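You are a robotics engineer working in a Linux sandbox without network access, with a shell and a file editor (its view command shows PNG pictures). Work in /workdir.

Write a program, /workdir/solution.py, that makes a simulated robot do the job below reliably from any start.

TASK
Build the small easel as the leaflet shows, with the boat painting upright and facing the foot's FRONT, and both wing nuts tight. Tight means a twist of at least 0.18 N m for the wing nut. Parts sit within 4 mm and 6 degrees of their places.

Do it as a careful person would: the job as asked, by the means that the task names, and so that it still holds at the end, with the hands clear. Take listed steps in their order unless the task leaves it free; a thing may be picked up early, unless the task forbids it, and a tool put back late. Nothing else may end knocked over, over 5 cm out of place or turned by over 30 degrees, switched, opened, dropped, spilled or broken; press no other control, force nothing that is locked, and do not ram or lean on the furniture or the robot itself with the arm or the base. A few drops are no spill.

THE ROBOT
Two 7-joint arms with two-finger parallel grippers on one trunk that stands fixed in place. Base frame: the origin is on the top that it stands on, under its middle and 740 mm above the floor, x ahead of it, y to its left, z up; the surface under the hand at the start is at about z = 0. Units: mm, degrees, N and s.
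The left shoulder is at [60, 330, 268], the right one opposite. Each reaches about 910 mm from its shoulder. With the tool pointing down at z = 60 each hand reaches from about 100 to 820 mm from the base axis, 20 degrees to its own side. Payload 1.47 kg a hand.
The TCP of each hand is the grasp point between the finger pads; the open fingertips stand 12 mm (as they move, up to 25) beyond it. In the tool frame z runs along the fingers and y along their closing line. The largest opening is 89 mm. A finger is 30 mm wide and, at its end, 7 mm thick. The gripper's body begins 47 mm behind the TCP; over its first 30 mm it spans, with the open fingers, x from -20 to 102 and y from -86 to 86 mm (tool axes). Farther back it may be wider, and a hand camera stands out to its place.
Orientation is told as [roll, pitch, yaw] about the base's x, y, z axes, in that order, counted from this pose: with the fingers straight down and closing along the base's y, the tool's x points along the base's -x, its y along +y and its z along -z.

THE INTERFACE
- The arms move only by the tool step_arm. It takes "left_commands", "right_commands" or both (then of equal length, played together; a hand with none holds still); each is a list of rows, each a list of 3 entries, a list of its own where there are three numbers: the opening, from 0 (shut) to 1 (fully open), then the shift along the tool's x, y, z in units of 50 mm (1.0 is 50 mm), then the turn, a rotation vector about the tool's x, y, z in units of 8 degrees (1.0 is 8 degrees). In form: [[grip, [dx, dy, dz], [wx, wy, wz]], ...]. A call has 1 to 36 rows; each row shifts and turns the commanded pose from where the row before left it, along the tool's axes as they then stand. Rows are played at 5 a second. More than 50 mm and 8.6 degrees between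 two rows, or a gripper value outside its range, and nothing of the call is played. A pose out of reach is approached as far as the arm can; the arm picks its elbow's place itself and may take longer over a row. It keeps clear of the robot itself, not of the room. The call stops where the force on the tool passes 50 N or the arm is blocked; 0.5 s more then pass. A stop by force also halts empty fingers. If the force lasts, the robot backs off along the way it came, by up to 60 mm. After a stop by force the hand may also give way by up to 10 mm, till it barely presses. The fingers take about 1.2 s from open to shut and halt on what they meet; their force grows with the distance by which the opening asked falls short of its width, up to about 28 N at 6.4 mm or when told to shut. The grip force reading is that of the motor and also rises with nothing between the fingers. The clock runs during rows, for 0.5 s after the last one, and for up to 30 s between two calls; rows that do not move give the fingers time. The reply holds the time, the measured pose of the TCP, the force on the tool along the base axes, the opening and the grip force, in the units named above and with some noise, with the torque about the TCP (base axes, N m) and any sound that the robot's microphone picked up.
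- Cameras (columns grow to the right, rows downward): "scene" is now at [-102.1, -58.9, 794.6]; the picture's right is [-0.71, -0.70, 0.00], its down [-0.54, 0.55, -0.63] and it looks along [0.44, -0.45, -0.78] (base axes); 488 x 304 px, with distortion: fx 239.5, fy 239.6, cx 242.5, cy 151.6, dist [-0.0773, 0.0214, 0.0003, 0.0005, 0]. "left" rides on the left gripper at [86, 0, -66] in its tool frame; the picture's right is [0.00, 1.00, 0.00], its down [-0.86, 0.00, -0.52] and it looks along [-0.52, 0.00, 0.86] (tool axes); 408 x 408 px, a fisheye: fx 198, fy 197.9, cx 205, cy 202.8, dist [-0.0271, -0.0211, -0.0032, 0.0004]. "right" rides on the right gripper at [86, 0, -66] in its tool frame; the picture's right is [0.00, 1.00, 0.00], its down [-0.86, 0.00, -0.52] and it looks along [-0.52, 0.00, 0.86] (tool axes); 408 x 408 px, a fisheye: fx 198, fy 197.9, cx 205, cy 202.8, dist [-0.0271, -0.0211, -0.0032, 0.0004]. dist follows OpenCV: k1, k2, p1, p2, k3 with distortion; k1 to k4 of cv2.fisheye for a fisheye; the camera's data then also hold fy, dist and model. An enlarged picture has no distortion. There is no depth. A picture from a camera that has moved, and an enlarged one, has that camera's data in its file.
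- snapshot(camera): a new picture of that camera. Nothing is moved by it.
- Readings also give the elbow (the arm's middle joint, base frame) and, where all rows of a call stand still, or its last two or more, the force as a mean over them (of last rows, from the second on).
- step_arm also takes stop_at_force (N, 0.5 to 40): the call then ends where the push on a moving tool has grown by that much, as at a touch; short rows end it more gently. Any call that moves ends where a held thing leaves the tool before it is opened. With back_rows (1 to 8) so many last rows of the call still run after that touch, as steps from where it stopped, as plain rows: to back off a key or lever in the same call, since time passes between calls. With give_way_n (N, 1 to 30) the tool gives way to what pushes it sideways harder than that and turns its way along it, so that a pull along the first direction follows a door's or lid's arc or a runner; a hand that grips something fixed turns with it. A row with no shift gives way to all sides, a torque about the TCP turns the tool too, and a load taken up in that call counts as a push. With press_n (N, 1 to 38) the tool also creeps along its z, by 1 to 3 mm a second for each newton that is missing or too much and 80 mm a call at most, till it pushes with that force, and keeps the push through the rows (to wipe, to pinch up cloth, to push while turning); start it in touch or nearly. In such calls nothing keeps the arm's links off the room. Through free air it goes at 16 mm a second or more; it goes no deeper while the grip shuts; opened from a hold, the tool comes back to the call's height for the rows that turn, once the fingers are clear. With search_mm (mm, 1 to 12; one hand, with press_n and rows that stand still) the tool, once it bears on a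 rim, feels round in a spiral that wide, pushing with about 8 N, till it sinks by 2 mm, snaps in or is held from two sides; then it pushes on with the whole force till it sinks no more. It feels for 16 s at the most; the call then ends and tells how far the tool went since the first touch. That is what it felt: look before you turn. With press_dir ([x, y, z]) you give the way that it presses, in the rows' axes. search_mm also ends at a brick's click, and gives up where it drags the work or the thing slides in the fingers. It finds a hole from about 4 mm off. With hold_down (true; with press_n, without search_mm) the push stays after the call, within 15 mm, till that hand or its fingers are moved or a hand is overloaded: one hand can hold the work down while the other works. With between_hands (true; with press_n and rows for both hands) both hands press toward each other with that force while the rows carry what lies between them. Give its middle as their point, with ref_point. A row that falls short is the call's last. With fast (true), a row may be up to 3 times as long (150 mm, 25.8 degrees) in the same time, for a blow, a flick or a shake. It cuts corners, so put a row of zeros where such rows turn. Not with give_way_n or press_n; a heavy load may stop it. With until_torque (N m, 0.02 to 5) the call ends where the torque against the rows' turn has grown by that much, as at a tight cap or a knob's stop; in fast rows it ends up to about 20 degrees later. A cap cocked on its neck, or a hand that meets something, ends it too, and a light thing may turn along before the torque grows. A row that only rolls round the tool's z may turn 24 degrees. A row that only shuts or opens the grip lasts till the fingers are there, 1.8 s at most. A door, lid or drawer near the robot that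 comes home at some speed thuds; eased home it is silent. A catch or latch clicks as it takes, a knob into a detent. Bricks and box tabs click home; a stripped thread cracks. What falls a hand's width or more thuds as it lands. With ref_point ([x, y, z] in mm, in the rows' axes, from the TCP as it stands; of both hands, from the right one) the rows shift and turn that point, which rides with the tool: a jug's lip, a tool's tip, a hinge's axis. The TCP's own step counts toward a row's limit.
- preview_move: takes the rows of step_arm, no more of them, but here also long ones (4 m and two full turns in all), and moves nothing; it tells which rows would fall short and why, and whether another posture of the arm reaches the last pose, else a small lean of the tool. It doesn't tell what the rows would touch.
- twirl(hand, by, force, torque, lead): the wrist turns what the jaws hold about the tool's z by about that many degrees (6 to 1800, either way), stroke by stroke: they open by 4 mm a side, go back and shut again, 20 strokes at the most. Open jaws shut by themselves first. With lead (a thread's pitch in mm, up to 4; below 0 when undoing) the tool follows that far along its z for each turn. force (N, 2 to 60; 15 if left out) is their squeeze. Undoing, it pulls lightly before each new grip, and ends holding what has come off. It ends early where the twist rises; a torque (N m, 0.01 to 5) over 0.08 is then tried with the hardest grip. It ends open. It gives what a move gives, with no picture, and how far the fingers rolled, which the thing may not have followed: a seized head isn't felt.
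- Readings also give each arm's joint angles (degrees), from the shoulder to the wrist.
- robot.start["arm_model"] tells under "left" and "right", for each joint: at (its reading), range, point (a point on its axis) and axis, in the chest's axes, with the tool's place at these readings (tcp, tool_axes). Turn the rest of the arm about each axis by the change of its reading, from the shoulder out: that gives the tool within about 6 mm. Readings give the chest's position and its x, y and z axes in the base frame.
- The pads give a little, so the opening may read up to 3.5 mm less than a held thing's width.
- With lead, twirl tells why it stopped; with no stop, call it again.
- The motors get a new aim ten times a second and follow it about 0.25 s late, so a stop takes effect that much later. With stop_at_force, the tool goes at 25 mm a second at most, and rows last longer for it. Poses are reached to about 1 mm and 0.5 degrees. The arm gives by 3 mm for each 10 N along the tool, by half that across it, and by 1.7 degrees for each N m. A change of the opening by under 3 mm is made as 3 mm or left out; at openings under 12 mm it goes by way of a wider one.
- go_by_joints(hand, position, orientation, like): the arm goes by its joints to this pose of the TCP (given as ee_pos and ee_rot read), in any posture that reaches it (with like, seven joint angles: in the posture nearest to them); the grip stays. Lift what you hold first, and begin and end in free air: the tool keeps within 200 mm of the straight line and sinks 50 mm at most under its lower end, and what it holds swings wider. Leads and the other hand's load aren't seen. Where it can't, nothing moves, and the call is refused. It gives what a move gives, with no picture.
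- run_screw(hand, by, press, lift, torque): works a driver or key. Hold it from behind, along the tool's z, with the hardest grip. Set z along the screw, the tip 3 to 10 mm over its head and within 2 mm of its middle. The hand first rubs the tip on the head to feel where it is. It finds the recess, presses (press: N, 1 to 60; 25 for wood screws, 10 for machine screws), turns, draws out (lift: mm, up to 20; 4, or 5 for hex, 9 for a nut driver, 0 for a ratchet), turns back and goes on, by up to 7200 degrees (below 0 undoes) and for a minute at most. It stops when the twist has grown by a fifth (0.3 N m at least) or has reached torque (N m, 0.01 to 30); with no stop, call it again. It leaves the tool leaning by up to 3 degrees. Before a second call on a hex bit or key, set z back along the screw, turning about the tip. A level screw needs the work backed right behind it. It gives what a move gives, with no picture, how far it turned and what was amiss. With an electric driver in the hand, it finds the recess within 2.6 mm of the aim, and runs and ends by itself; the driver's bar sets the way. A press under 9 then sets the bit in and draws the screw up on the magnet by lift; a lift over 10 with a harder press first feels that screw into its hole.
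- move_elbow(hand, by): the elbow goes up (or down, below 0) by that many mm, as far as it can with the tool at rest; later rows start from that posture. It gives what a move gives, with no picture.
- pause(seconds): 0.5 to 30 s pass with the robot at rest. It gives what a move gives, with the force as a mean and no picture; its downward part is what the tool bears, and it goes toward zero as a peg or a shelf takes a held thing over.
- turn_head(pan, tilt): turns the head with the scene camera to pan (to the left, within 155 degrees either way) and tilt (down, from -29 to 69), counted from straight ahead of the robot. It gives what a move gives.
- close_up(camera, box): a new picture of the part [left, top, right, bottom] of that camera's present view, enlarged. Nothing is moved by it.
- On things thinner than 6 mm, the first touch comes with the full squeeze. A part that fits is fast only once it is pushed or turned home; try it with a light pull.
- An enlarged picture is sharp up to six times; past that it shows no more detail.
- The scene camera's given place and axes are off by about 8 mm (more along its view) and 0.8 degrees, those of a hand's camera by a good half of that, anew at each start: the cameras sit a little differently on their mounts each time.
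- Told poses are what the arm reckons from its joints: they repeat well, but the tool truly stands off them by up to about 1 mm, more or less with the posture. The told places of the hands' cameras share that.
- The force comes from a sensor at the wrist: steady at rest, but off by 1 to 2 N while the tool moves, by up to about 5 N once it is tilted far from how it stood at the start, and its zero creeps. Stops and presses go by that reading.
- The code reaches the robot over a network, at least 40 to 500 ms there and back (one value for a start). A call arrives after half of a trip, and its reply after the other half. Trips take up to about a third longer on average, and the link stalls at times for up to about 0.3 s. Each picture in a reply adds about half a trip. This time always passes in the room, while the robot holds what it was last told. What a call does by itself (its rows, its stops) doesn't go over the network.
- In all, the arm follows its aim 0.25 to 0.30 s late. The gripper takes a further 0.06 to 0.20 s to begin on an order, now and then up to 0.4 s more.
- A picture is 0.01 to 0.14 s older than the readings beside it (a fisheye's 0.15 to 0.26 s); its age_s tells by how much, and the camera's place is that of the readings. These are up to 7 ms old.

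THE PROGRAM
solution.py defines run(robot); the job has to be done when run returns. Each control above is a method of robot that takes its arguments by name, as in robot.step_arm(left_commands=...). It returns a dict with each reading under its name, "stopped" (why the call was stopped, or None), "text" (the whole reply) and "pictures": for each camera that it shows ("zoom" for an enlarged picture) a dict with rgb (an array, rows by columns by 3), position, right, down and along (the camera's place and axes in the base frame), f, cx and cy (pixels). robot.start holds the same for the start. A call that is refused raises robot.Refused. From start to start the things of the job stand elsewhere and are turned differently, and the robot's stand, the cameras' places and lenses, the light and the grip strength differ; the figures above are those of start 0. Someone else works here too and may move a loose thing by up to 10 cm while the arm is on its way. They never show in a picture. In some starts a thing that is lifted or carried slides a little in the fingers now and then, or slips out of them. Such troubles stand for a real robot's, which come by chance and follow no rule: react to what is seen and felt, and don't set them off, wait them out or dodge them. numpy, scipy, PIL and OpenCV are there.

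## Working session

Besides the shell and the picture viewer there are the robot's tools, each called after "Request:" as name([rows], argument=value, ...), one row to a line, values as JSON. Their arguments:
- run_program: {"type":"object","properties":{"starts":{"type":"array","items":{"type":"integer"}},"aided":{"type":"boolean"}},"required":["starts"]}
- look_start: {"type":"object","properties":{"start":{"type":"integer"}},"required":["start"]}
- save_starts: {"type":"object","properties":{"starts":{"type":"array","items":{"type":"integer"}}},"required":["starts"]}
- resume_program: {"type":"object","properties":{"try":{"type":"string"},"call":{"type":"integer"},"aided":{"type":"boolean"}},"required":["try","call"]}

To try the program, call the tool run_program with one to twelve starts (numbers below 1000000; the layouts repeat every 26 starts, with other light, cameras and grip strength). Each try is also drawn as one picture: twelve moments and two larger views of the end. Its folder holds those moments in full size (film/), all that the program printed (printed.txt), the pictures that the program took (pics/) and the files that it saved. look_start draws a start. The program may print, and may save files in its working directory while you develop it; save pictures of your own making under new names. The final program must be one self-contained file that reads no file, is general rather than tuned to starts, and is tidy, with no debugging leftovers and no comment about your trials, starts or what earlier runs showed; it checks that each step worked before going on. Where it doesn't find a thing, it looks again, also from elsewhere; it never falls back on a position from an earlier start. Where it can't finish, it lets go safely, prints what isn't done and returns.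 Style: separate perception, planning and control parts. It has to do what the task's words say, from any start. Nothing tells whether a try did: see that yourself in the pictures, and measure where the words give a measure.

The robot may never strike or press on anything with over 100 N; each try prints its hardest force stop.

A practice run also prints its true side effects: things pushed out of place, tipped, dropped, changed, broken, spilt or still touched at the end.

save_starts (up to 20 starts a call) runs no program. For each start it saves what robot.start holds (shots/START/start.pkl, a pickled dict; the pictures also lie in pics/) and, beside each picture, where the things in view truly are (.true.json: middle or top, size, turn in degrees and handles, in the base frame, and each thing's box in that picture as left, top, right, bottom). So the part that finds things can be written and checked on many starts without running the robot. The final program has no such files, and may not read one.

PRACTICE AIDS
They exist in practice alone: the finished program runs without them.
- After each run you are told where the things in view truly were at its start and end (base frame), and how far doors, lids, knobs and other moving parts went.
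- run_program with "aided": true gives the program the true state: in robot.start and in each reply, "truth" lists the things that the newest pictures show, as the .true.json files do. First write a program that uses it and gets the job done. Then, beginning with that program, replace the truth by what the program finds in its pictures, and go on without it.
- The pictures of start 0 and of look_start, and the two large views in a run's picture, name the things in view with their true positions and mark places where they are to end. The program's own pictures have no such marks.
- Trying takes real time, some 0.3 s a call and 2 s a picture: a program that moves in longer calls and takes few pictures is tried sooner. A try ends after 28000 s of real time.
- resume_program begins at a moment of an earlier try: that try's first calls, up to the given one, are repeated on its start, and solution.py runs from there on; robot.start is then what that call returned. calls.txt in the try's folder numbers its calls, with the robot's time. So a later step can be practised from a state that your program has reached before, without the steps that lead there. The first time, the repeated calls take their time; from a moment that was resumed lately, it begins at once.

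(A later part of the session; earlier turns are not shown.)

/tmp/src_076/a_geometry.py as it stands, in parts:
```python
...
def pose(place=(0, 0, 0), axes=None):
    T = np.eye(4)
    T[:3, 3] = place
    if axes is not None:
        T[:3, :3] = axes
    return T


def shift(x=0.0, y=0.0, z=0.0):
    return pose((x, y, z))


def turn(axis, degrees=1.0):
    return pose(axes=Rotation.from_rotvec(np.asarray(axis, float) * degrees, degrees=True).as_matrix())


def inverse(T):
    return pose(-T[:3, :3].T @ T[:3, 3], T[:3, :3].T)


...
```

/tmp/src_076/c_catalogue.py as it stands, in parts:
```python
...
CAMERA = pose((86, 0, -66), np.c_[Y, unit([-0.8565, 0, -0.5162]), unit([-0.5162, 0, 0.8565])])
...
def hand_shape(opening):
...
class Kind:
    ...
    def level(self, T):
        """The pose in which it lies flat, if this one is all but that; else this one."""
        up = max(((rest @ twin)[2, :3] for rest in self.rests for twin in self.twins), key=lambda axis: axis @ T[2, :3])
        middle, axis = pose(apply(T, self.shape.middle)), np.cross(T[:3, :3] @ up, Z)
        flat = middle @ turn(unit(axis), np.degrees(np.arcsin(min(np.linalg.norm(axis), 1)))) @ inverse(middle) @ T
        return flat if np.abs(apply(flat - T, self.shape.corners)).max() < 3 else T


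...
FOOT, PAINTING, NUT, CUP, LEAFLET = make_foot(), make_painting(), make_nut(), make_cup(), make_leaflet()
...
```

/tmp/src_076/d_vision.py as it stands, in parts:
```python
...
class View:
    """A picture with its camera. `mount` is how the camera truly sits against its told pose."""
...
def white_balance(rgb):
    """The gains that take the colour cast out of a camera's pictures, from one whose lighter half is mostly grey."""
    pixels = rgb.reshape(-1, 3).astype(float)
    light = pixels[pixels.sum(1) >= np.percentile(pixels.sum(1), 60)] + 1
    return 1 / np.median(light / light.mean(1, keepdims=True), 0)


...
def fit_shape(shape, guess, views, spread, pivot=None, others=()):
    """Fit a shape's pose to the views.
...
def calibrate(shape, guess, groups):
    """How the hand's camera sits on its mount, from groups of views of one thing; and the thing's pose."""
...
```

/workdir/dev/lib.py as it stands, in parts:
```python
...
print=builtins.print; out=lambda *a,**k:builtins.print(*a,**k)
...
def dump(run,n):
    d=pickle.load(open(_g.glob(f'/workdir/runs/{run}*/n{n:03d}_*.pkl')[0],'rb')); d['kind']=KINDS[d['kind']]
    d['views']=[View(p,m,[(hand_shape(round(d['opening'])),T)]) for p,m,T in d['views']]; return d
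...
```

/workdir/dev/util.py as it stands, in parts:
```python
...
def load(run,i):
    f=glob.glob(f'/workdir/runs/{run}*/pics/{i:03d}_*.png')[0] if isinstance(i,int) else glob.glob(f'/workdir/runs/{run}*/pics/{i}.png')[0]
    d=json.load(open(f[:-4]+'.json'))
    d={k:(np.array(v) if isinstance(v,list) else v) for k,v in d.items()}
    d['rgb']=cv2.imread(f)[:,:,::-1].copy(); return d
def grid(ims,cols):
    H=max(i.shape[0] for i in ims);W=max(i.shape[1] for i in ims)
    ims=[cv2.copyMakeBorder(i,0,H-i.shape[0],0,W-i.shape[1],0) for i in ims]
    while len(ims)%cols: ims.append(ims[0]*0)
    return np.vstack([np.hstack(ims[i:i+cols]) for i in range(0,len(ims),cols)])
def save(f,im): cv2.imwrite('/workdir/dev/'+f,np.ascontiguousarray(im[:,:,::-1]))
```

```bash
cd /workdir/dev; cat src/d_vision.py; sed -n 195,222p src/e_search.py
```

```text
# ======================================================================================
# Perception, part 1: pictures, and fitting shapes to their edges
# ======================================================================================

class View:
    """A picture with its camera. `mount` is how the camera truly sits against its told pose."""

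    def __init__(self, picture, mount=None, blockers=()):
        self.picture = picture
        self.rgb = picture['rgb']
        self.told = pose(picture['position'], np.c_[picture['right'], picture['down'], picture['along']])
        self.mount = np.eye(4) if mount is None else mount
        self.blockers = list(blockers)
        self.size = np.array(self.rgb.shape[1::-1])
        self.smooth = cv2.GaussianBlur(self.rgb.astype(np.float32), (0, 0), 0.7)

    @property
    def camera(self):
        return self.told @ self.mount

    def pixels(self, local):
        """Where points, given in the camera's frame, lie in the picture."""
        p = self.picture
        x, y, z = np.moveaxis(local, -1, 0)
        if p.get('model') == 'fisheye':
            r = np.hypot(x, y) + 1e-9
            t = np.minimum(np.arctan2(r, z), 1.3)
            gain = t * np.polyval(np.r_[p['dist'][::-1], 1], t * t) / r
        else:
            gain = 1 / np.maximum(z, 1e-3)
            if 'dist' in p:
                r2 = np.minimum((x * x + y * y) * gain * gain, 2.5)
                gain = gain * (1 + p['dist'][0] * r2 + p['dist'][1] * r2 * r2)
        return np.stack([p['f'] * x * gain + p['cx'], p.get('fy', p['f']) * y * gain + p['cy']], -1)

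    def project(self, points):
        return self.pixels(apply(inverse(self.camera), points))

    def within(self, pixels, border=3):
        inside = ((pixels > border) & (pixels < self.size - 1 - border)).all(-1)
        if self.picture.get('model') == 'fisheye':
            inside &= np.linalg.norm(pixels - self.size / 2, axis=-1) < self.size[0] / 2 - 6 - border
        return inside

    def clear(self, points, things=()):
        """Which points are hidden neither by the gripper nor by the (shape, pose) pairs."""
        seen = np.ones(len(points), bool)
        for shape, T in self.blockers + list(things):
            back = inverse(T)
            seen[seen] = ~shape.hides(apply(back, points[seen]), apply(back, self.camera[:3, 3]))
        return seen

    def sample(self, pixels):
        flat = np.clip(pixels, -9, 9999).astype(np.float32).reshape(len(pixels), -1, 2)
        values = cv2.remap(self.smooth, flat[..., 0], flat[..., 1], cv2.INTER_LINEAR, borderMode=cv2.BORDER_REPLICATE)
        return values.reshape(pixels.shape[:-1] + (3,))


def tones(rgb):
    """Lightness, red against blue, and green against both, on a scale that the exposure does not change."""
    return np.log(rgb + 12) @ np.array([[1 / 3, 1, -0.5], [1 / 3, 0, 1], [1 / 3, -1, -0.5]], np.float32)


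def warmth(tone):
    """From 0 to 1, how much a colour is that of wood or brass and not that of the grey table."""
    return np.clip((tone[..., 1] - 0.17) / 0.24, 0, 1)


def white_balance(rgb):
    """The gains that take the colour cast out of a camera's pictures, from one whose lighter half is mostly grey."""
    pixels = rgb.reshape(-1, 3).astype(float)
    light = pixels[pixels.sum(1) >= np.percentile(pixels.sum(1), 60)] + 1
    return 1 / np.median(light / light.mean(1, keepdims=True), 0)


class EdgeScan:
    """The edges of a shape that a view should show, with the picture's contrast across each."""

    STEPS = 2

    def __init__(self, view, shape, T, pivot, reach, others=()):
        edges = shape.edges
        to_camera = inverse(view.camera) @ T
        eye = inverse(to_camera)[:3, 3]
        sight = unit(eye - edges[:, :3])
        first, second = np.sum(edges[:, 6:9] * sight, 1), np.sum(edges[:, 9:12] * sight, 1)
        kind = edges[:, 12]
        grazing = np.select([kind == Shape.ROUND, kind == Shape.RIDGE], [0, 0.06], 0)
        best, worst = np.maximum(first, second), np.minimum(first, second)
        outline = (best > grazing) & (worst < grazing) & np.isin(kind, (Shape.RIDGE, Shape.ROUND))
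        keep = outline | ((worst > grazing) & (kind != Shape.ROUND))
        keep &= np.abs(np.sum(edges[:, 3:6] * sight, 1)) < 0.97
        local = apply(to_camera, edges[:, :3])
        keep &= (local[:, 2] > 5) & view.within(view.pixels(local))
        keep[keep] = ~shape.hides(edges[keep, :3], eye)
        keep[keep] = view.clear(apply(T, edges[keep, :3]), others)
        self.view, self.count = view, int(keep.sum())
        if not self.count:
            return
        edges, local, self.outline = edges[keep], local[keep], outline[keep]
        self.points, self.pixels = edges[:, :3], view.pixels(local)
        slope = np.stack([view.pixels(local + 0.01 * axis) - self.pixels for axis in np.eye(3)], -1) / 0.01
        along = unit(np.einsum('nij,nj->ni', slope, edges[:, 3:6] @ to_camera[:3, :3].T))
        normals = np.c_[-along[:, 1], along[:, 0]]
        across = np.einsum('ni,nij->nj', normals, slope)
        outward = np.sum(across * ((edges[:, 6:9] + edges[:, 9:12]) @ to_camera[:3, :3].T), 1)
        flip = np.where(outward < 0, -1.0, 1.0)[:, None]
        self.normals, self.scale = normals * flip, np.linalg.norm(across, axis=1)
        across = unit(across * flip) @ (inverse(pivot) @ view.camera)[:3, :3].T
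        self.jacobian = np.c_[across, np.radians(np.cross(apply(inverse(pivot) @ T, self.points), across))]
        self._read(along, int(np.clip(np.ceil(reach * np.median(self.scale)), 3, 70)))
        self.warm = edges[:, 13] > 0
        sides = np.where(self.outline[:, None], self.inner, np.minimum(self.inner, self.outer))
        self.contrast *= np.where(self.warm[:, None], 0.15 + 0.85 * sides, 1)

    def _read(self, along, half):
        k = self.STEPS
        offsets = np.arange(-(half + 2) * k, (half + 2) * k + 1) / k
        lines = self.pixels[:, None] + offsets[:, None] * self.normals[:, None]
        colours = sum(self.view.sample(lines + side * along[:, None]) for side in (-1.5, 0, 1.5)) / 3
        profile = tones(colours)
        self.steepness = np.linalg.norm(colours[:, 3 * k:-k] - colours[:, k:-3 * k], axis=2)
        self.offsets = offsets[2 * k:-2 * k]
        self.inner, self.outer = warmth(profile[:, :-4 * k]), warmth(profile[:, 4 * k:])
        change = profile[:, 3 * k:-k] - profile[:, k:-3 * k]
        self.contrast = np.linalg.norm(change, axis=2) * self.view.within(lines[:, 2 * k:-2 * k], 1)

    def votes(self, twists, blur):
        """How well the picture bears out each small motion of the shape."""
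        merit = np.clip((self.contrast - 0.02) / 0.16, 0, 1)
        merit += 0.7 * (self.outline & self.warm)[:, None] * np.clip(self.inner - self.outer, 0, 1)
        width = max(blur * np.median(self.scale) * self.STEPS, 1)
        merit = cv2.dilate(merit.astype(np.float32), np.ones((1, int(width) | 1), np.uint8))
        merit = cv2.GaussianBlur(merit, (int(4 * width) | 1, 1), 0.7 * width)
        merit[:, [0, -1]] = 0
        moved = (twists @ (self.jacobian * self.scale[:, None] * self.STEPS).T).round().astype(int)
        columns = np.clip(moved + merit.shape[1] // 2, 0, merit.shape[1] - 1)
        return merit[np.arange(self.count), columns].sum(1)

    def nearest(self, spread):
        """For each point the likeliest edge: how many mm off it lies, and how far to trust it."""
        c = self.contrast
        peak = np.zeros_like(c, bool)
        peak[:, 1:-1] = (c[:, 1:-1] >= c[:, :-2]) & (c[:, 1:-1] > c[:, 2:])
        width = np.maximum(spread * self.scale, 1.2)[:, None]
        merit = peak * np.clip(c - 0.02, 0, 0.25) * np.exp(-0.5 * (self.offsets / width) ** 2)
        rows, best = np.arange(self.count), np.clip(merit.argmax(1), 2, c.shape[1] - 3)
        trust = np.clip((c[rows, best] - 0.025) / 0.07, 0, 1) * (merit.max(1) > 1e-4)
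        best += np.argmax([self.steepness[rows, best + d] for d in (-1, 0, 1)], 0) - 1
        before, at, after = (self.steepness[rows, best + d] for d in (-1, 0, 1))
        fine = np.clip(0.5 * (before - after) / np.minimum(before - 2 * at + after, -1e-9), -1, 1)
        return (self.offsets[best] + fine / self.STEPS) / self.scale, trust


@dataclass
class Fit:
    """A fitted pose; `support` is the share of the outline in view that the pictures bear out, `merit` how sharply."""

    pose: np.ndarray
    support: float = 0.0
    merit: float = 0.0
    points: int = 0
    information: np.ndarray = None


def fit_shape(shape, guess, views, spread, pivot=None, others=()):
    """Fit a shape's pose to the views.

    `spread` tells how far off the guess may be: three shifts and three turns in the axes of
    `pivot`, which is by default the shape's middle with the base's axes.
    """
    pivot = pose(apply(guess, shape.middle)) if pivot is None else pivot
    spread = np.asarray(spread, float)
    levers = np.linalg.norm(np.cross(apply(inverse(pivot) @ guess, shape.corners)[:, None], np.eye(3)), axis=2).max(0)
    sway = np.hypot(spread[:3].max(), 0.7 * np.max(np.radians(spread[3:]) * levers))
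    twist = np.zeros(6)
    chance = np.random.default_rng(0)

    def scans(reach):
        moved = pivot @ twist_pose(twist)
        found = [EdgeScan(view, shape, moved @ inverse(pivot) @ guess, pose(moved[:3, 3], pivot[:3, :3]), reach, others)
                 for view in views]
        return [scan for scan in found if scan.count]

    share = 1.0
    while sway * share > 0.5:
        trials = chance.normal(size=(700, 6)) * spread * share
        trials[0] = 0
        found = scans(3 * sway * share)
        if not found:
            return Fit(guess)
        votes = sum(scan.votes(trials, 0.22 * sway * share) for scan in found) / sum(scan.count for scan in found)
        twist += trials[np.argmax(votes - 0.003 * np.sum(((twist + trials) / spread) ** 2, 1))]
        share *= 0.45
    for width in (1.2, 0.8, 0.6, 0.45, 0.45):
        found = scans(2.5 * width)
        if not found:
            return Fit(guess)
        misses, trust = np.concatenate([scan.nearest(width) for scan in found], 1)
        scale, outline, jacobian = (np.concatenate([getattr(scan, name) for scan in found])
                                    for name in ('scale', 'outline', 'jacobian'))
        noise = np.hypot(0.5, 0.9 / scale)
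        weight = trust / (1 + (misses / np.maximum(width, 0.8 / scale)) ** 2) ** 2 / noise ** 2
        weight *= min(1, 100 / len(scale))
        # Blur makes a whole outline look wider or narrower, which must not be taken for distance.
        swell = 0.4 * outline / scale
        shared = weight * swell / np.sqrt(1 + weight @ swell ** 2)
        weighted = jacobian.T * weight - np.outer(jacobian.T @ shared, shared)
        information = weighted @ jacobian
        twist += np.linalg.solve(information + np.diag(spread ** -2), weighted @ misses - twist / spread ** 2)
    agrees = (np.abs(misses) < np.maximum(0.7, 1.2 / scale)) & (trust > 0.2)
    return Fit(pivot @ twist_pose(twist) @ inverse(pivot) @ guess,
               agrees[outline].sum() / max(outline.sum(), 12), np.mean(trust / (1 + (2 * misses / noise) ** 2)),
               int(agrees.sum()), information)


def evidence(shape, T, views, others):
    """For a shape in this pose, how many points of its edges show in the views, less those that should but do not."""
    total = 0.0
    for scan in (EdgeScan(view, shape, T, T, 1, others) for view in views):
        if scan.count:
            near = np.abs(scan.offsets) <= np.maximum(0.6 * scan.scale, 1)[:, None]
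            total += np.log(np.clip((scan.contrast * near).max(1) / 0.065, 1 / np.e, np.e)).sum()
    return total


def calibrate(shape, guess, groups):
    """How the hand's camera sits on its mount, from groups of views of one thing; and the thing's pose."""
    pivot = pose(apply(guess, shape.middle))
    arm_error = np.diag([0.3] * 3 + [0.1] * 3) ** 2
    state = np.zeros(12)

    def unpack(values):
        return twist_pose(values[:6]), pivot @ twist_pose(values[6:]) @ inverse(pivot) @ guess

    def misses(values):
        mount, T = unpack(values)
        parts = [values[:6] / [4, 4, 4, 0.6, 0.6, 0.6], [(T[2, 3] / 0.7)], T[2, :2] / 0.003]
        for view, fit, weight in fits:
            seen = view.camera @ inverse(view.told @ mount) @ T
            parts.append(weight @ pose_twist(inverse(pivot) @ seen @ inverse(fit.pose) @ pivot))
        return np.concatenate(parts)

    for spread in ([7, 7, 5, 0.6, 0.6, 2], [2, 2, 2, 0.5, 0.5, 0.5], [0.9, 0.9, 0.9, 0.3, 0.3, 0.3]):
        mount, T = unpack(state)
        fits = []
        for views in groups:
            for view in views:
                view.mount = mount
            fit = fit_shape(shape, T, views, spread, pivot)
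            if fit.support > 0.55:
                doubt = np.linalg.inv(fit.information + 1e-3 * np.eye(6)) + arm_error
                fits.append((views[0], fit, np.linalg.cholesky(np.linalg.inv(doubt)).T))
        state = least_squares(misses, state, loss='soft_l1').x
    print('calib', len(fits), state.round(2), np.abs(misses(state)[9:]).reshape(-1, 6).max(1).round(1), [round(f.support, 2) for _, f, _ in fits])  # DEV
    return unpack(state) if len(fits) >= 3 else None
    elif kind is PAINTING or kind.ends and thing.place is None and fit.support < 0.96:
        axes = np.roll(fit.pose[:3, :3], -np.ptp(kind.shape.corners, axis=0).argmax(), 1)
        pivot, spreads = pose(middle, axes), [14, 1.5, 1.5, 0.5, 1, 1]
        guesses = [pose(axes[:, 0] * way) @ fit.pose for way in (0, -30, 30, -60, 60)]
    else:
        return fit
    best = max((fit_shape(kind.shape, guess, views, spreads, pivot, scene.around(thing)) for guess in guesses),
               key=lambda fit: fit.support)
    better = best.support > fit.support + 0.04 and best.points > 0.7 * fit.points
    return best if better and max(apart(best.pose, fit.pose)) > 3 else fit


def picture_faces_front(T, views, scene):
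    """Whether the painting's blue side is the one that this pose takes for its front; None if neither is in sight."""
    blues = []
    for side in (-1, 1):
        points = apply(T, list(itertools.product(range(-60, 61, 15), [side * 8.5], range(30, 101, 10))))
        blue = [0.0]
        for view in views:
            pixels = view.project(points)
            seen = view.within(pixels) & (unit(view.camera[:3, 3] - points) @ T[:3, 1] * side > 0.2)
            seen[seen] = view.clear(points[seen], [pair for pair in scene.around() if pair[0] is not PAINTING.shape])
            if seen.sum() > 20:
                blue.append(np.mean(tones(view.sample(pixels[seen]))[:, 1] < -0.25))
        blues.append(max(blue))
    return bool(blues[0] > blues[1]) if abs(blues[0] - blues[1]) > 0.3 else None
```

```bash
cd /workdir/dev; cat src/i_worker2.py; grep -n "def inspect" -B2 -A60 src/j_job.py; cat util.py
```

```text
# ======================================================================================
# Control, part 3: looking round for the things
# ======================================================================================

class Scout(Worker):
    """Finds out where everything is, at the start and again after a setback."""

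    TALLEST, TALLEST_LOOSE = 275, 135
    AREA = box(-30, 1050, -1150, 450, 0, 0)
    ROUNDS = [(450, 500, -12, (-30, 0, 35, 65)), (210, 480, 10, (80, 35, -10)), (620, 450, 0, (-42, -17, 8, 33, 58))]
    SEARCHES = [((LEAFLET,), 0.2), (WOODEN, 0.35), ((HOLDER,), 0.12), ((PAINTING,), 0), ((NUT,), 0.2), ((CUP,), 0.2)]

    def __init__(self, robot):
        super().__init__(robot)
        self.calibrated = False
        self.asides = itertools.cycle((0, 9, -6))
        self.overviews = []
        self.portraits = {}
        self.columns = self.planner.trunk[:3]

    def survey(self):
        """Look over the table from above, round by round, till nothing is missing; each time from elsewhere."""
        if not self.overviews and self.arm.glide(raised(self.arm.tool, 40), stop_at_force=15):
            raise Setback('the hand met something on its way up')
        self.planner.expect_unknown(0 if self.calibrated else self.TALLEST)
        self.overviews = []
        self.arm.jaws(WIDEST)
        aside = next(self.asides)
        for number, (reach, distance, slant, bearings) in enumerate(self.ROUNDS):
            for way in np.add(bearings, aside):
                target = (self.arm.chain.shoulder + apply(turn(Z, way), reach * X)) * [1, 1, 0]
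                if self.visit(target, distance, [slant], bearings=way + np.array([180, 160, 200])):
                    self.overviews += self.pictures()
            if not number:
                self.forget_what_moved()
                self.planner.expect_unknown(self.TALLEST_LOOSE if self.calibrated else self.TALLEST)
            for kinds, least in self.SEARCHES:
                self.search(kinds, least, list(self.scene) if self.calibrated else [])
            if not self.scene.missing():
                break
        landmarks = {LEAFLET, FOOT, HOLDER, PAINTING} - set(self.scene.steps_left()[:1])
        if landmarks & set(self.scene.missing()):
            lacking = ', '.join(kind.name for kind in self.scene.missing())
            if not self.scene.of_kind(PAINTING):
                self.scene[:] = [thing for thing in self.scene if thing.kind is not HOLDER]
            raise Setback(f'not in sight: {lacking}')
        self.planner.expect_unknown(0)
        if not self.calibrated:
            self.calibrate()
        self.refine()
        self.planner.extend_ground()

    def portray(self, things):
        """A wide and a close picture from high above the first of the things."""
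        if not self.visit(things[0].middle * [1, 1, 0], 460, (-20, 0, 15, -35)):
            return []
        views = self.pictures(np.vstack([thing.corners for thing in things]))
        self.overviews.append(views[0])
        return views

    def look_round(self, corners, distance, sides, wide=True):
        """Slanting pictures of the room between the corners, from each of the sides that the arm can get to."""
        middle, views = (corners.min(0) + corners.max(0)) / 2, []
        for side in sides:
            if self.visit(middle, distance, (50, 35), bearings=side + np.array([0, -20, 20])):
                views += self.pictures(corners, wide=wide)
        return views

    def forget_what_moved(self):
        for thing in [thing for thing in self.scene if thing.kind is not LEAFLET and thing.place is None]:
            fit = locate(thing, self.overviews, self.scene, 2.5)
            if fit.support < thing.kind.least_support or apart(fit.pose, thing.pose)[0] > 4:
                print('doubtful', thing.kind.name, round(fit.support, 2))  # DEV
                fit = locate(thing, self.portray([thing]), self.scene, 5)
                if fit.support > thing.kind.least_support:
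                    self.scene.move(thing, fit.pose)
                elif thing.kind is not FOOT or not any(other.place is not None for other in self.scene):
                    self.scene.remove(thing)

    def candidates(self, kinds, least, known):
        if kinds == [PAINTING]:
            return [Guess(PAINTING, 0, *apply(holder.pose, along * X)[:2], bearing(holder.pose[:3, 0]), 1.0, IN_HOLDER)
                    for holder in self.scene.of_kind(HOLDER) for along in (0, -20, 20)]
        screens = [(thing.kind.shape, thing.pose) for thing in self.scene
                   if thing not in known and (thing.middle[2] > 40 or thing.kind is FOOT)]
        table = TableMap(self.overviews, self.AREA, screens + [(Shape.of(self.columns), np.eye(4))], known)
        if not self.calibrated:
            guesses = [guess for kind in kinds for guess in table.guesses(kind, least)]
            return sorted(guesses, key=lambda guess: -guess.score)
        guesses = [guess for kind in kinds for guess in table.guesses(kind, least / 2, lifts=(0, 26))]
        for guess in guesses:
            guess.score *= min(1, 1 - self.planner.beyond(guess.thing().middle) / 250)
        return sorted((guess for guess in guesses if guess.score > least / 2), key=lambda guess: -guess.score)

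    def search(self, kinds, least, known):
        """Look closely at the likeliest spots for what is missing of the kinds; it may lie on the known things."""
        kinds = [kind for kind in kinds if kind in self.scene.missing()]
        guesses = self.candidates(kinds, least, known) if kinds else []
        misses = 0
        while misses < 4:
            beneath = known + self.scene.of_kind(HOLDER) * (kinds == [PAINTING])
            taken = self.columns.at(np.eye(4), 20) + self.planner.things(beneath)[1:]
            first = next((guess for guess in guesses
                          if guess.kind in self.scene.missing() and not guess.overlaps(taken)), None)
            if first is None:
                return
            near = [guess for guess in guesses if guess.kind in self.scene.missing() and guess.overlaps(first.boxes)
                    and not guess.overlaps(taken)]
            rivals = [guess for guess in near if guess.score > 0.6 * first.score][:10]
            views = self.portray([guess.thing() for guess in rivals])
            thing = self.identify(rivals, views)
            if thing:
                self.scene.append(thing)
                self.portraits[thing] = views
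            else:
                guesses = [guess for guess in guesses if guess not in near]
                misses += 1

    def identify(self, rivals, views):
        if rivals[0].kind is LEAFLET:
            found = leaflet_near(rivals[0].thing(), self.overviews)
            return None if found is None else Thing(LEAFLET, found, ROUGH)
        if self.calibrated and rivals[0].kind not in (HOLDER, PAINTING):
            guessed = rivals[0].thing()
            ways = [way for way in rivals[0].yaw + np.array([70, 290, 190, 110, 250, 10])
                    if self.planner.beyond(guessed.middle - apply(turn(Z, way), 250 * X)) < 80]
            sides = self.look_round(np.vstack([guessed.corners - 20, guessed.corners + 20]), 330, ways[:3], wide=False)
            keep('fallen', views + sides, [(KINDS.index(g.kind), g.rest, g.x, g.y, g.yaw, g.score, g.height) for g in rivals])  # DEV
            thing = recognise_fallen(rivals, views[1:] + sides, self.scene)
            note('fallen', rivals[0].kind.name, rivals[0].score, len(sides), thing and (thing.middle.round(), thing.pose[2, :3].round(2)))  # DEV
        else:
            thing = recognise(rivals, views, self.scene)
        if thing and thing.kind is PAINTING:
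            for side in (0, -1, 1):
                ways = bearing(side * thing.pose[:3, 1]) + np.array([0, -30, 30, -55, 55])
                if side and self.visit(thing.middle, 430, (35, 25), bearings=ways):
                    self.overviews += self.pictures()
                in_front = picture_faces_front(thing.pose, self.overviews, self.scene)
                if in_front is not None:
                    return replace(thing, pose=thing.pose @ turn(Z, 0 if in_front else 180))
            return None
        return thing

    def calibrate(self):
        """Find how the camera sits on its mount, by looking at the foot from all round."""
        foot = self.scene.foot
        groups = []
        for slant, distance, count in ((31, 230, 4), (0, 230, 1), (52, 260, 2)):
            for sector in np.arange(count) * 360 / count:
                if self.visit(foot.middle, distance, [slant], bearings=sector + np.linspace(0, 200 / count, 5)):
                    groups.append(self.pictures(foot.corners, wide=False))
        found = calibrate(FOOT.shape, foot.pose, groups)
        if found is None:
            raise Setback('the camera could not be checked against the foot')
        self.arm.mount, foot.pose = found
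        foot.doubt = 0.5
        self.calibrated = True

    def refine(self):
        """Measure the newly found things again in their pictures, now with the camera's true place."""
        for view in self.overviews + sum(self.portraits.values(), []):
            view.mount = self.arm.mount
        for thing in [thing for thing in self.scene if thing.doubt >= ROUGH]:
            if thing.kind is LEAFLET:
                found = leaflet_near(thing, self.overviews)
                if found is not None:
                    thing.pose, thing.doubt = found, 5.0
            else:
                rise = IN_HOLDER * (thing.kind is PAINTING) - thing.kind.lowest(thing.pose)
                thing.pose, thing.doubt = raised(thing.kind.level(thing.pose), rise), 1.5
                thing.pose = measure(thing, self.portraits[thing], self.scene, 7).pose
255-            self.inspect_easel()
256-
257:    def inspect_easel(self):
258-        """Look at the easel from all round, and count as built just those parts that are seen in their places."""
259-        scene, foot = self.scene, self.scene.foot
260-        due = [Thing(kind, foot.pose @ place, 0.5, place) for kind in scene.steps_left()[:1] if kind in scene.missing()
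261-               for place in scene.free_places(kind)]
262-        built = scene.with_riders(foot)
263-        self.arm.jaws(WIDEST)
264-        sides = bearing(foot.pose[:3, 1]) + np.array([45, 135, 225, 315])
265-        views = self.look_round(np.vstack([part.corners for part in built + due]), 380, sides)
266-        keep('inspect', views)  # DEV
267-        fit = measure(foot, views, scene, 4)
268-        if fit.support < 0.5:
269-            raise Setback('the easel is not where it was')
270-        scene.move(foot, FOOT.level(fit.pose))
271-        astray = []
272-        for part in [part for part in built if part is not foot] + due:
273-            seen = seen_in_place(part, views, scene, 0.65 if part in due else 0.35)
274-            if seen is not None:
275-                part.pose = foot.pose @ part.place if part.kind is UPRIGHT else seen
276-                scene += [part] * (part in due)
277-            elif part in built:
278-                scene.remove(part)
279-                astray.append(part.kind.name)
280-        self.tight = [nut for nut in self.tight if nut.pose[2, 3] < (foot.pose @ nut.place)[2, 3] - THREAD / 2]
281-        if astray:
282-            raise Setback('out of place: ' + ', '.join(astray))
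283-
284-    def slack_nuts(self):
285-        return [nut for nut in self.scene.built(NUT) if nut not in self.tight]
286-
287-    def work(self):
288-        """Do what is left of the job, from whatever state a setback has left."""
289-        self.free_hands()
290-        self.survey()
291-        if len(self.scene.with_riders(self.scene.foot)) > 1 or self.scene.missing():
292-            self.inspect_easel()
293-        for nut in self.slack_nuts():
294-            self.refasten(nut)
295-        self.prepare()
296-        for kind in self.scene.steps_left():
297-            self.build_in(kind)
298-        self.inspect_easel()
299-        if self.undone():
300-            raise Setback('the last look shows work left to do')
301-
302-    def undone(self):
303-        return ([f'the {kind.name} is not fitted' for kind in self.scene.steps_left()]
304-                + ['a wing nut is not tight' for _ in self.slack_nuts()])
305-
306-
307-def run(robot):
308-    robot = Spy(robot)  # DEV
309-    builder = Builder(robot)
310-    _B[0] = builder  # DEV
311-    patience, fewest = PATIENCE, len(LEAFLET_STEPS)
312-    while patience:
313-        try:
314-            builder.work()
315-            break
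316-        except Exception as trouble:    # whatever it was, the next attempt starts from free hands and a fresh look
317-            out('CRASH', __import__('traceback').format_exc()) if not isinstance(trouble, Setback) else None  # DEV
import json,cv2,numpy as np,glob,os,sys
np.set_printoptions(precision=2,suppress=True,linewidth=170)
def load(run,i):
    f=glob.glob(f'/workdir/runs/{run}*/pics/{i:03d}_*.png')[0] if isinstance(i,int) else glob.glob(f'/workdir/runs/{run}*/pics/{i}.png')[0]
    d=json.load(open(f[:-4]+'.json'))
    d={k:(np.array(v) if isinstance(v,list) else v) for k,v in d.items()}
    d['rgb']=cv2.imread(f)[:,:,::-1].copy(); return d
def grid(ims,cols):
    H=max(i.shape[0] for i in ims);W=max(i.shape[1] for i in ims)
    ims=[cv2.copyMakeBorder(i,0,H-i.shape[0],0,W-i.shape[1],0) for i in ims]
    while len(ims)%cols: ims.append(ims[0]*0)
    return np.vstack([np.hstack(ims[i:i+cols]) for i in range(0,len(ims),cols)])
def save(f,im): cv2.imwrite('/workdir/dev/'+f,np.ascontiguousarray(im[:,:,::-1]))
```

```bash
cd /workdir/dev; cat src/h_control.py; grep -n "def pictures" -A25 src/i_worker.py; cat > x10.py <<'E'
from util import *
ims=[]
for n in (704,710,716,775,781,786,911,917,922,985,991,996):
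    im=load('079_start275',n)['rgb']; im=cv2.resize(im,(400,int(400*im.shape[0]/im.shape[1]))); cv2.putText(im,str(n),(5,20),0,.7,(255,0,0),2); ims.append(im)
save('o.png',grid(ims,3))
E
python x10.py; grep -n "" ../runs/079_start275/calls.txt | sed -n 60,135p | cut -c1-150
```

```text
# ======================================================================================
# Control, part 1: one arm, its jaws and its camera
# ======================================================================================

class Setback(Exception):
    """A move or a step did not go as it should."""


class Arm:
    ROWS_A_CALL = 36

    def __init__(self, robot, hand):
        self.robot, self.hand = robot, hand
        self.readings = robot.start
        self.chain = Chain(robot.start, hand)
        self.lens = View(robot.start['pictures'][hand])
        self.gains = white_balance(self.lens.rgb)
        self.mount = np.eye(4)
        self.grip = 1.0
        self.at_rest = True
        self.aim = self.tool

    def _read(self, name):
        return np.array(self.readings[f'{self.hand}_{name}'], float)

    @property
    def tool(self):
        turned = Rotation.from_euler('xyz', self._read('ee_rot'), degrees=True).as_matrix()
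        return pose(self._read('ee_pos'), turned @ TOOL_DOWN)

    @property
    def posture(self):
        return self._read('joint angles')

    @property
    def roll(self):
        return self.chain.roll(self.posture)

    @property
    def opening(self):
        return float(self._read('gripper_width'))

    @property
    def force(self):
        return self._read('contact_force')

    @property
    def torque(self):
        return self._read('ft_torque')

    def _move(self, control, **arguments):
        """Returns why the move was stopped, or None."""
        self.readings = control(**arguments)
        self.at_rest = False
        return self.readings['stopped']

    def rest(self):
        if not self.at_rest:
            self.readings = self.robot.pause(seconds=0.5)
            self.at_rest = True

    def row(self, motion=np.eye(4)):
        return [self.grip, (motion[:3, 3] / 50).tolist(), (rotation_vector(motion) / 8).tolist()]

    def play(self, rows, **options):
        for first in range(0, len(rows), self.ROWS_A_CALL):
            commands = {f'{self.hand}_commands': rows[first:first + self.ROWS_A_CALL]}
            stopped = self._move(self.robot.step_arm, **commands, **options)
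            if stopped:
                return stopped
        return None

    def follow(self, poses, **options):
        """Lead the tool through the poses, from the pose last aimed at, which is finer than the arm's steps."""
        poses = [self.aim] + list(poses)
        stopped = self.play([self.row(inverse(a) @ b) for a, b in zip(poses, poses[1:])], **options)
        self.aim = poses[-1]
        if stopped:
            way = np.vstack([line(a, b, 0.2) for a, b in zip(poses, poses[1:])])
            misses = np.linalg.norm((way - self.tool)[:, :3] * [30, 30, 30, 1], axis=(1, 2))
            self.aim = way[misses.argmin()] if misses.min() < 1.5 else self.tool
        return stopped

    def glide(self, goal, step=20.0, **options):
        """Move the tool in a straight line, `step` mm a row at most."""
        distance, angle = apart(self.aim, goal)
        count = int(max(distance / step, angle / 6)) + 1
        return self.follow([between(self.aim, goal, (k + 1) / count) for k in range(count)], **options)

    def hold_at(self, goal):
        """Bring the tool to rest at a nearby pose in free air, as closely as the arm can."""
        for _ in range(3):
            if self.glide(goal, step=10):
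                raise Setback('the hand met something')
            self.rest()
            distance, angle = apart(self.tool, goal)
            if distance < 1.0 and angle < 0.6:
                return
            print('resync', round(distance, 2), round(angle, 2))  # DEV
            self.aim = self.tool
        if distance > 2.5 or angle > 1.5:
            raise Setback('the arm falls short of its aim')

    def swing(self, posture):
        """Go by the joints, in pieces short enough for the way to be the planned one."""
        start = self.posture
        pieces = int(np.max(np.abs(posture - start) / [35, 30, 35, 35, 60, 50, 100])) + 1
        for first, last in itertools.pairwise(np.linspace(start, posture, pieces + 1)):
            tools = self.chain.forward(np.linspace(first, last, int(np.abs(last - first).max() / 2.5) + 2))[0]
            angles = Rotation.from_matrix(tools[-1, :3, :3] @ TOOL_DOWN).as_euler('xyz', degrees=True)
            before, self.aim = self.aim, tools[-1]
            try:
                stopped = self._move(self.robot.go_by_joints, hand=self.hand, position=tools[-1, :3, 3].tolist(),
                                     orientation=angles.tolist(), like=last.tolist())
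            except self.robot.Refused:
                print('REFUSED', first.round(), last.round())  # DEV
                self.aim = before
                stopped = self.follow(tools[1:])
            if stopped:
                self.aim = self.tool
                raise Setback(f'the arm was stopped on its way: {stopped}')

    def jaws(self, opening):
        self.grip = float(np.clip(opening / WIDEST, 0, 1))
        self.play([self.row()])

    def _view(self, picture):
        balanced = np.uint8(np.clip(picture['rgb'] * self.gains + 0.5, 0, 255))
        return View(dict(picture, rgb=balanced), self.mount, [(hand_shape(round(self.opening)), self.tool)])

    def snapshot(self):
        self.rest()
        return self._view(self.robot.snapshot(camera=self.hand)['pictures'][self.hand])

    def close_up(self, points, margin=8):
        """An enlarged picture of the part of the view where the points lie."""
        self.rest()
        pixels = self.lens.pixels(apply(inverse(self.tool @ CAMERA @ self.mount), points))
        pixels = np.clip(pixels, 30, self.lens.size - 30)
        half = np.clip(np.ptp(pixels, axis=0).max() / 2 + margin, 30, 140)
        middle = np.clip((pixels.min(0) + pixels.max(0)) / 2, half + 8, self.lens.size - half - 8)
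        frame = np.r_[middle - half, middle + half].round().astype(int).tolist()
        return self._view(self.robot.close_up(camera=self.hand, box=frame)['pictures']['zoom'])
60:    def pictures(self, *spots, wide=True):
61-        """A wide picture, and a close-up of each set of points."""
62-        views = [self.arm.snapshot()] if wide else []
63-        views += [self.arm.close_up(points) for points in spots]
64-        for view in views if self.held else ():
65-            view.blockers.append((self.held.kind.shape, self.arm.tool @ inverse(self.hold.tool)))
66-        return views
67-
68-    def sight(self, thing, around, wide=True):
69-        """Measure a thing from where the hand is; tells whether it is about where it was thought to be."""
70-        points = apply(thing.pose, thing.kind.shape.edges[:, :3])
71-        away = np.linalg.norm(points - around, axis=1)
72-        views = self.pictures(points[away < max(100, away.min() + 40)], wide=wide)
73-        fit = locate(thing, views, self.scene, 2 + 1.5 * thing.doubt)
74-        note('sight', thing, fit, views)  # DEV
75-        if fit.support < 0.5:
76-            return False
77-        self.scene.move(thing, fit.pose)
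78-        thing.doubt = min(thing.doubt, 1.0)
79-        return True
80-
81-    def measure_hold(self, ways=SLIDES):
82-        """Measure how the held thing sits between the fingers, and whether it has slid in one of these ways."""
83-        shape = self.held.kind.shape
84-        self.arm.rest()
85-        tool = self.arm.tool
60:60 90.7 s snapshot
61:61 91.1 s close_up
62:62 95.2 s go_by_joints
63:63 96.8 s go_by_joints
64:64 98.1 s pause
65:65 98.3 s snapshot
66:66 98.7 s close_up
67:67 100.7 s go_by_joints
68:68 101.9 s pause
69:69 102.3 s snapshot
70:70 102.6 s close_up
71:71 107.5 s go_by_joints
72:72 108.8 s pause
73:73 109.0 s snapshot
74:74 109.4 s close_up
75:75 116.7 s go_by_joints
76:76 117.9 s pause
77:77 118.1 s snapshot
78:78 118.5 s close_up
79:79 128.3 s go_by_joints
80:80 129.7 s go_by_joints
81:81 131.0 s pause
82:82 131.2 s snapshot
83:83 131.6 s close_up
84:84 133.7 s go_by_joints
85:85 135.2 s go_by_joints
86:86 136.8 s go_by_joints
87:87 138.4 s go_by_joints
88:88 139.7 s pause
89:89 139.9 s snapshot
90:90 140.3 s close_up
91:91 142.3 s go_by_joints
92:92 144.0 s go_by_joints
93:93 146.2 s go_by_joints
94:94 147.8 s go_by_joints
95:95 149.1 s pause
96:96 149.4 s snapshot
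97:97 149.8 s close_up
98:98 151.9 s go_by_joints
99:99 154.3 s go_by_joints
100:100 155.6 s pause
101:101 155.8 s close_up
102:102 157.9 s go_by_joints
103:103 159.2 s pause
104:104 159.4 s close_up
105:105 162.3 s go_by_joints
106:106 163.6 s pause
107:107 163.8 s close_up
108:108 166.7 s go_by_joints
109:109 167.9 s pause
110:110 168.2 s close_up
111:111 170.5 s go_by_joints
112:112 171.8 s pause
113:113 172.0 s close_up
114:114 174.4 s go_by_joints
115:115 176.5 s go_by_joints
116:116 177.7 s pause
117:117 178.0 s close_up
118:118 180.6 s go_by_joints
119:119 182.3 s go_by_joints
120:120 183.5 s pause
121:121 183.8 s close_up
122:122 215.2 s go_by_joints
123:123 216.9 s go_by_joints
124:124 218.7 s step_arm
125:125 219.9 s pause
126:126 220.2 s snapshot
127:127 220.5 s close_up
128:128 222.6 s step_arm
129:129 224.1 s step_arm
130:130 225.3 s pause
131:131 226.3 s step_arm
132:132 227.6 s pause
133:133 229.7 s step_arm
134:134 230.9 s pause
135:135 231.2 s close_up
```

View /workdir/dev/o.png

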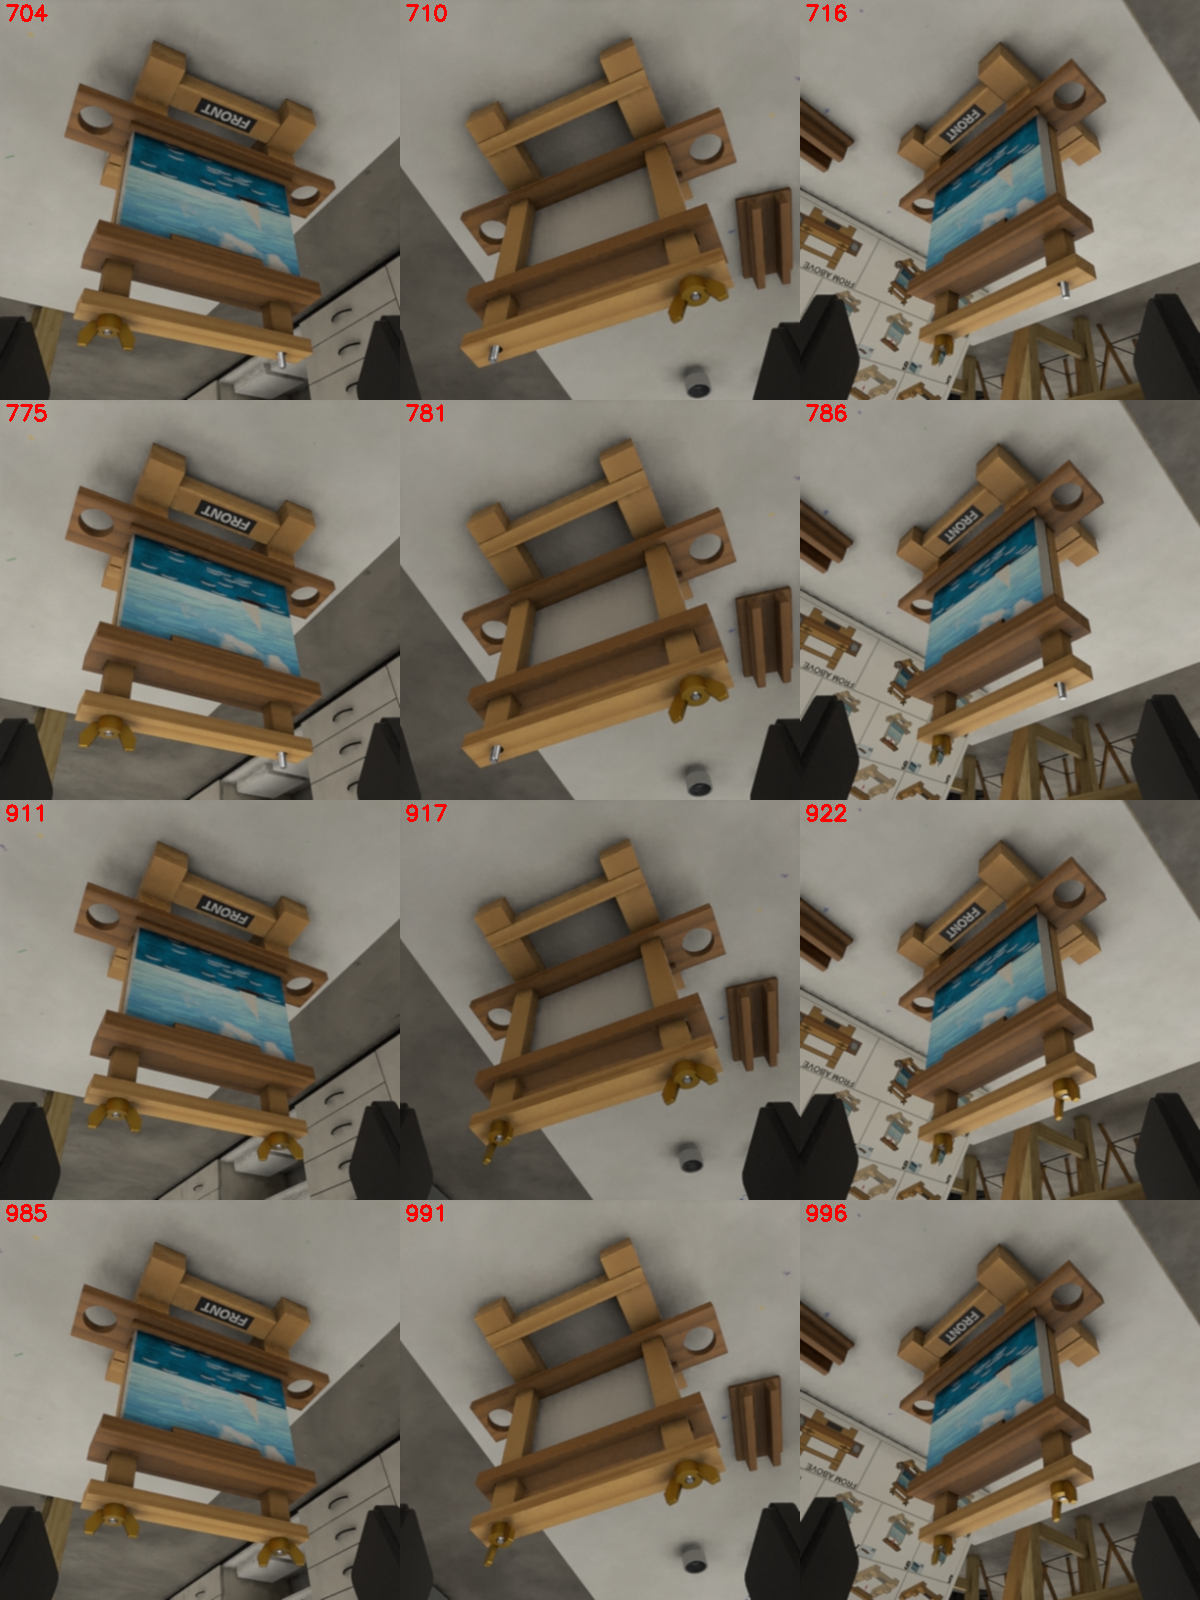

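```bash
cd /workdir/dev; cat > x9.py <<'E'
exec(open('lib.py').read())
run='079_start275'
gains=white_balance(load(run,'000_right')['rgb'])
def V(n,m=None):
    p=load(run,n); p['rgb']=np.uint8(np.clip(p['rgb']*gains+.5,0,255))
    v=View(p,m)
    w=View(load(run,n-1)) if _g.glob(f'/workdir/runs/{run}*/pics/{n-1:03d}_right.png') and 'zoom' in _g.glob(f'/workdir/runs/{run}*/pics/{n:03d}_*.png')[0] else v
    v.blockers=[(hand_shape(89),w.told@inverse(CAMERA))] if w.picture.get('model')=='fisheye' else []
    return v
G=shift(578,-309,0)@turn(Z,-133)
best=None
for yaw in (-133,-133+180):
  for dx,dy in itertools.product((-5,5),(-5,5)):
    f=fit_shape(FOOT.shape,shift(578+dx,-309+dy,0)@turn(Z,yaw),[V(n) for n in (101,104,107,110,113)],[7,7,5,.6,.6,2])
    print(yaw,f.support,f.pose[:3,3])
    if best is None or f.support>best.support: best=f
mount,T=calibrate(FOOT.shape,FOOT.level(best.pose),[[V(n)] for n in (101,104,107,110,113,117,121)])
print(T)
pickle.dump((mount,T),open('/tmp/m275.pkl','wb'))
E
python x9.py; grep -n "PAINTING" src/*.py | head -40
```

```text
src/c_catalogue.py:290:FOOT, PAINTING, NUT, CUP, LEAFLET = make_foot(), make_painting(), make_nut(), make_cup(), make_leaflet()
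src/c_catalogue.py:292:LEAFLET_STEPS = [RAIL, UPRIGHT, UPRIGHT, LEDGE, PAINTING, CLAMP, HEAD_RAIL, NUT, NUT, CUP, CUP]
src/e_search.py:177:    shapes = [thing.kind.shape] + [LOADED_HOLDER] * (thing.kind is HOLDER and not scene.of_kind(PAINTING))
src/e_search.py:195:    elif kind is PAINTING or kind.ends and thing.place is None and fit.support < 0.96:
src/e_search.py:216:            seen[seen] = view.clear(points[seen], [pair for pair in scene.around() if pair[0] is not PAINTING.shape])
src/e_search.py:227:    if kind is PAINTING:
src/e_search.py:235:    backward = kind is PAINTING and picture_faces_front(fit.pose, views, scene) is False
src/i_worker.py:146:        if headroom == LIFT and (thing.kind is PAINTING or thing.kind.lowest(thing.pose) < 2):
src/i_worker2.py:13:    SEARCHES = [((LEAFLET,), 0.2), (WOODEN, 0.35), ((HOLDER,), 0.12), ((PAINTING,), 0), ((NUT,), 0.2), ((CUP,), 0.2)]
src/i_worker2.py:43:        landmarks = {LEAFLET, FOOT, HOLDER, PAINTING} - set(self.scene.steps_left()[:1])
src/i_worker2.py:46:            if not self.scene.of_kind(PAINTING):
src/i_worker2.py:83:        if kinds == [PAINTING]:
src/i_worker2.py:84:            return [Guess(PAINTING, 0, *apply(holder.pose, along * X)[:2], bearing(holder.pose[:3, 0]), 1.0, IN_HOLDER)
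src/i_worker2.py:103:            beneath = known + self.scene.of_kind(HOLDER) * (kinds == [PAINTING])
src/i_worker2.py:125:        if self.calibrated and rivals[0].kind not in (HOLDER, PAINTING):
src/i_worker2.py:135:        if thing and thing.kind is PAINTING:
src/i_worker2.py:171:                rise = IN_HOLDER * (thing.kind is PAINTING) - thing.kind.lowest(thing.pose)
src/j_job.py:10:ASIDE = {RAIL: (60, 40, 25), UPRIGHT: (40, 25), LEDGE: (85, 60, 40), PAINTING: (40, 25), CLAMP: (85, 60, 40),
src/j_job.py:27:        if kind in (PAINTING, CUP):
src/j_job.py:29:            points = along_x((-SPAN, SPAN), -3, 12) if kind is PAINTING else [(place[0, 3], -3, 12)]Traceback (most recent call last):
  File "/workdir/dev/x9.py", line 14, in <module>
    f=fit_shape(FOOT.shape,shift(578+dx,-309+dy,0)@turn(Z,yaw),[V(n) for n in (101,104,107,110,113)],[7,7,5,.6,.6,2])
                                                                ~^^^
  File "/workdir/dev/x9.py", line 5, in V
    p=load(run,n); p['rgb']=np.uint8(np.clip(p['rgb']*gains+.5,0,255))
  File "/workdir/dev/util.py", line 4, in load
    f=glob.glob(f'/workdir/runs/{run}*/pics/{i:03d}_*.png')[0] if isinstance(i,int) else glob.glob(f'/workdir/runs/{run}*/pics/{i}.png')[0]
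      ~~~~~~~~~~~~~~~~~~~~~~~~~~~~~~~~~~~~~~~~~~~~~~~~~~~~~^^^
IndexError: list index out of range
```

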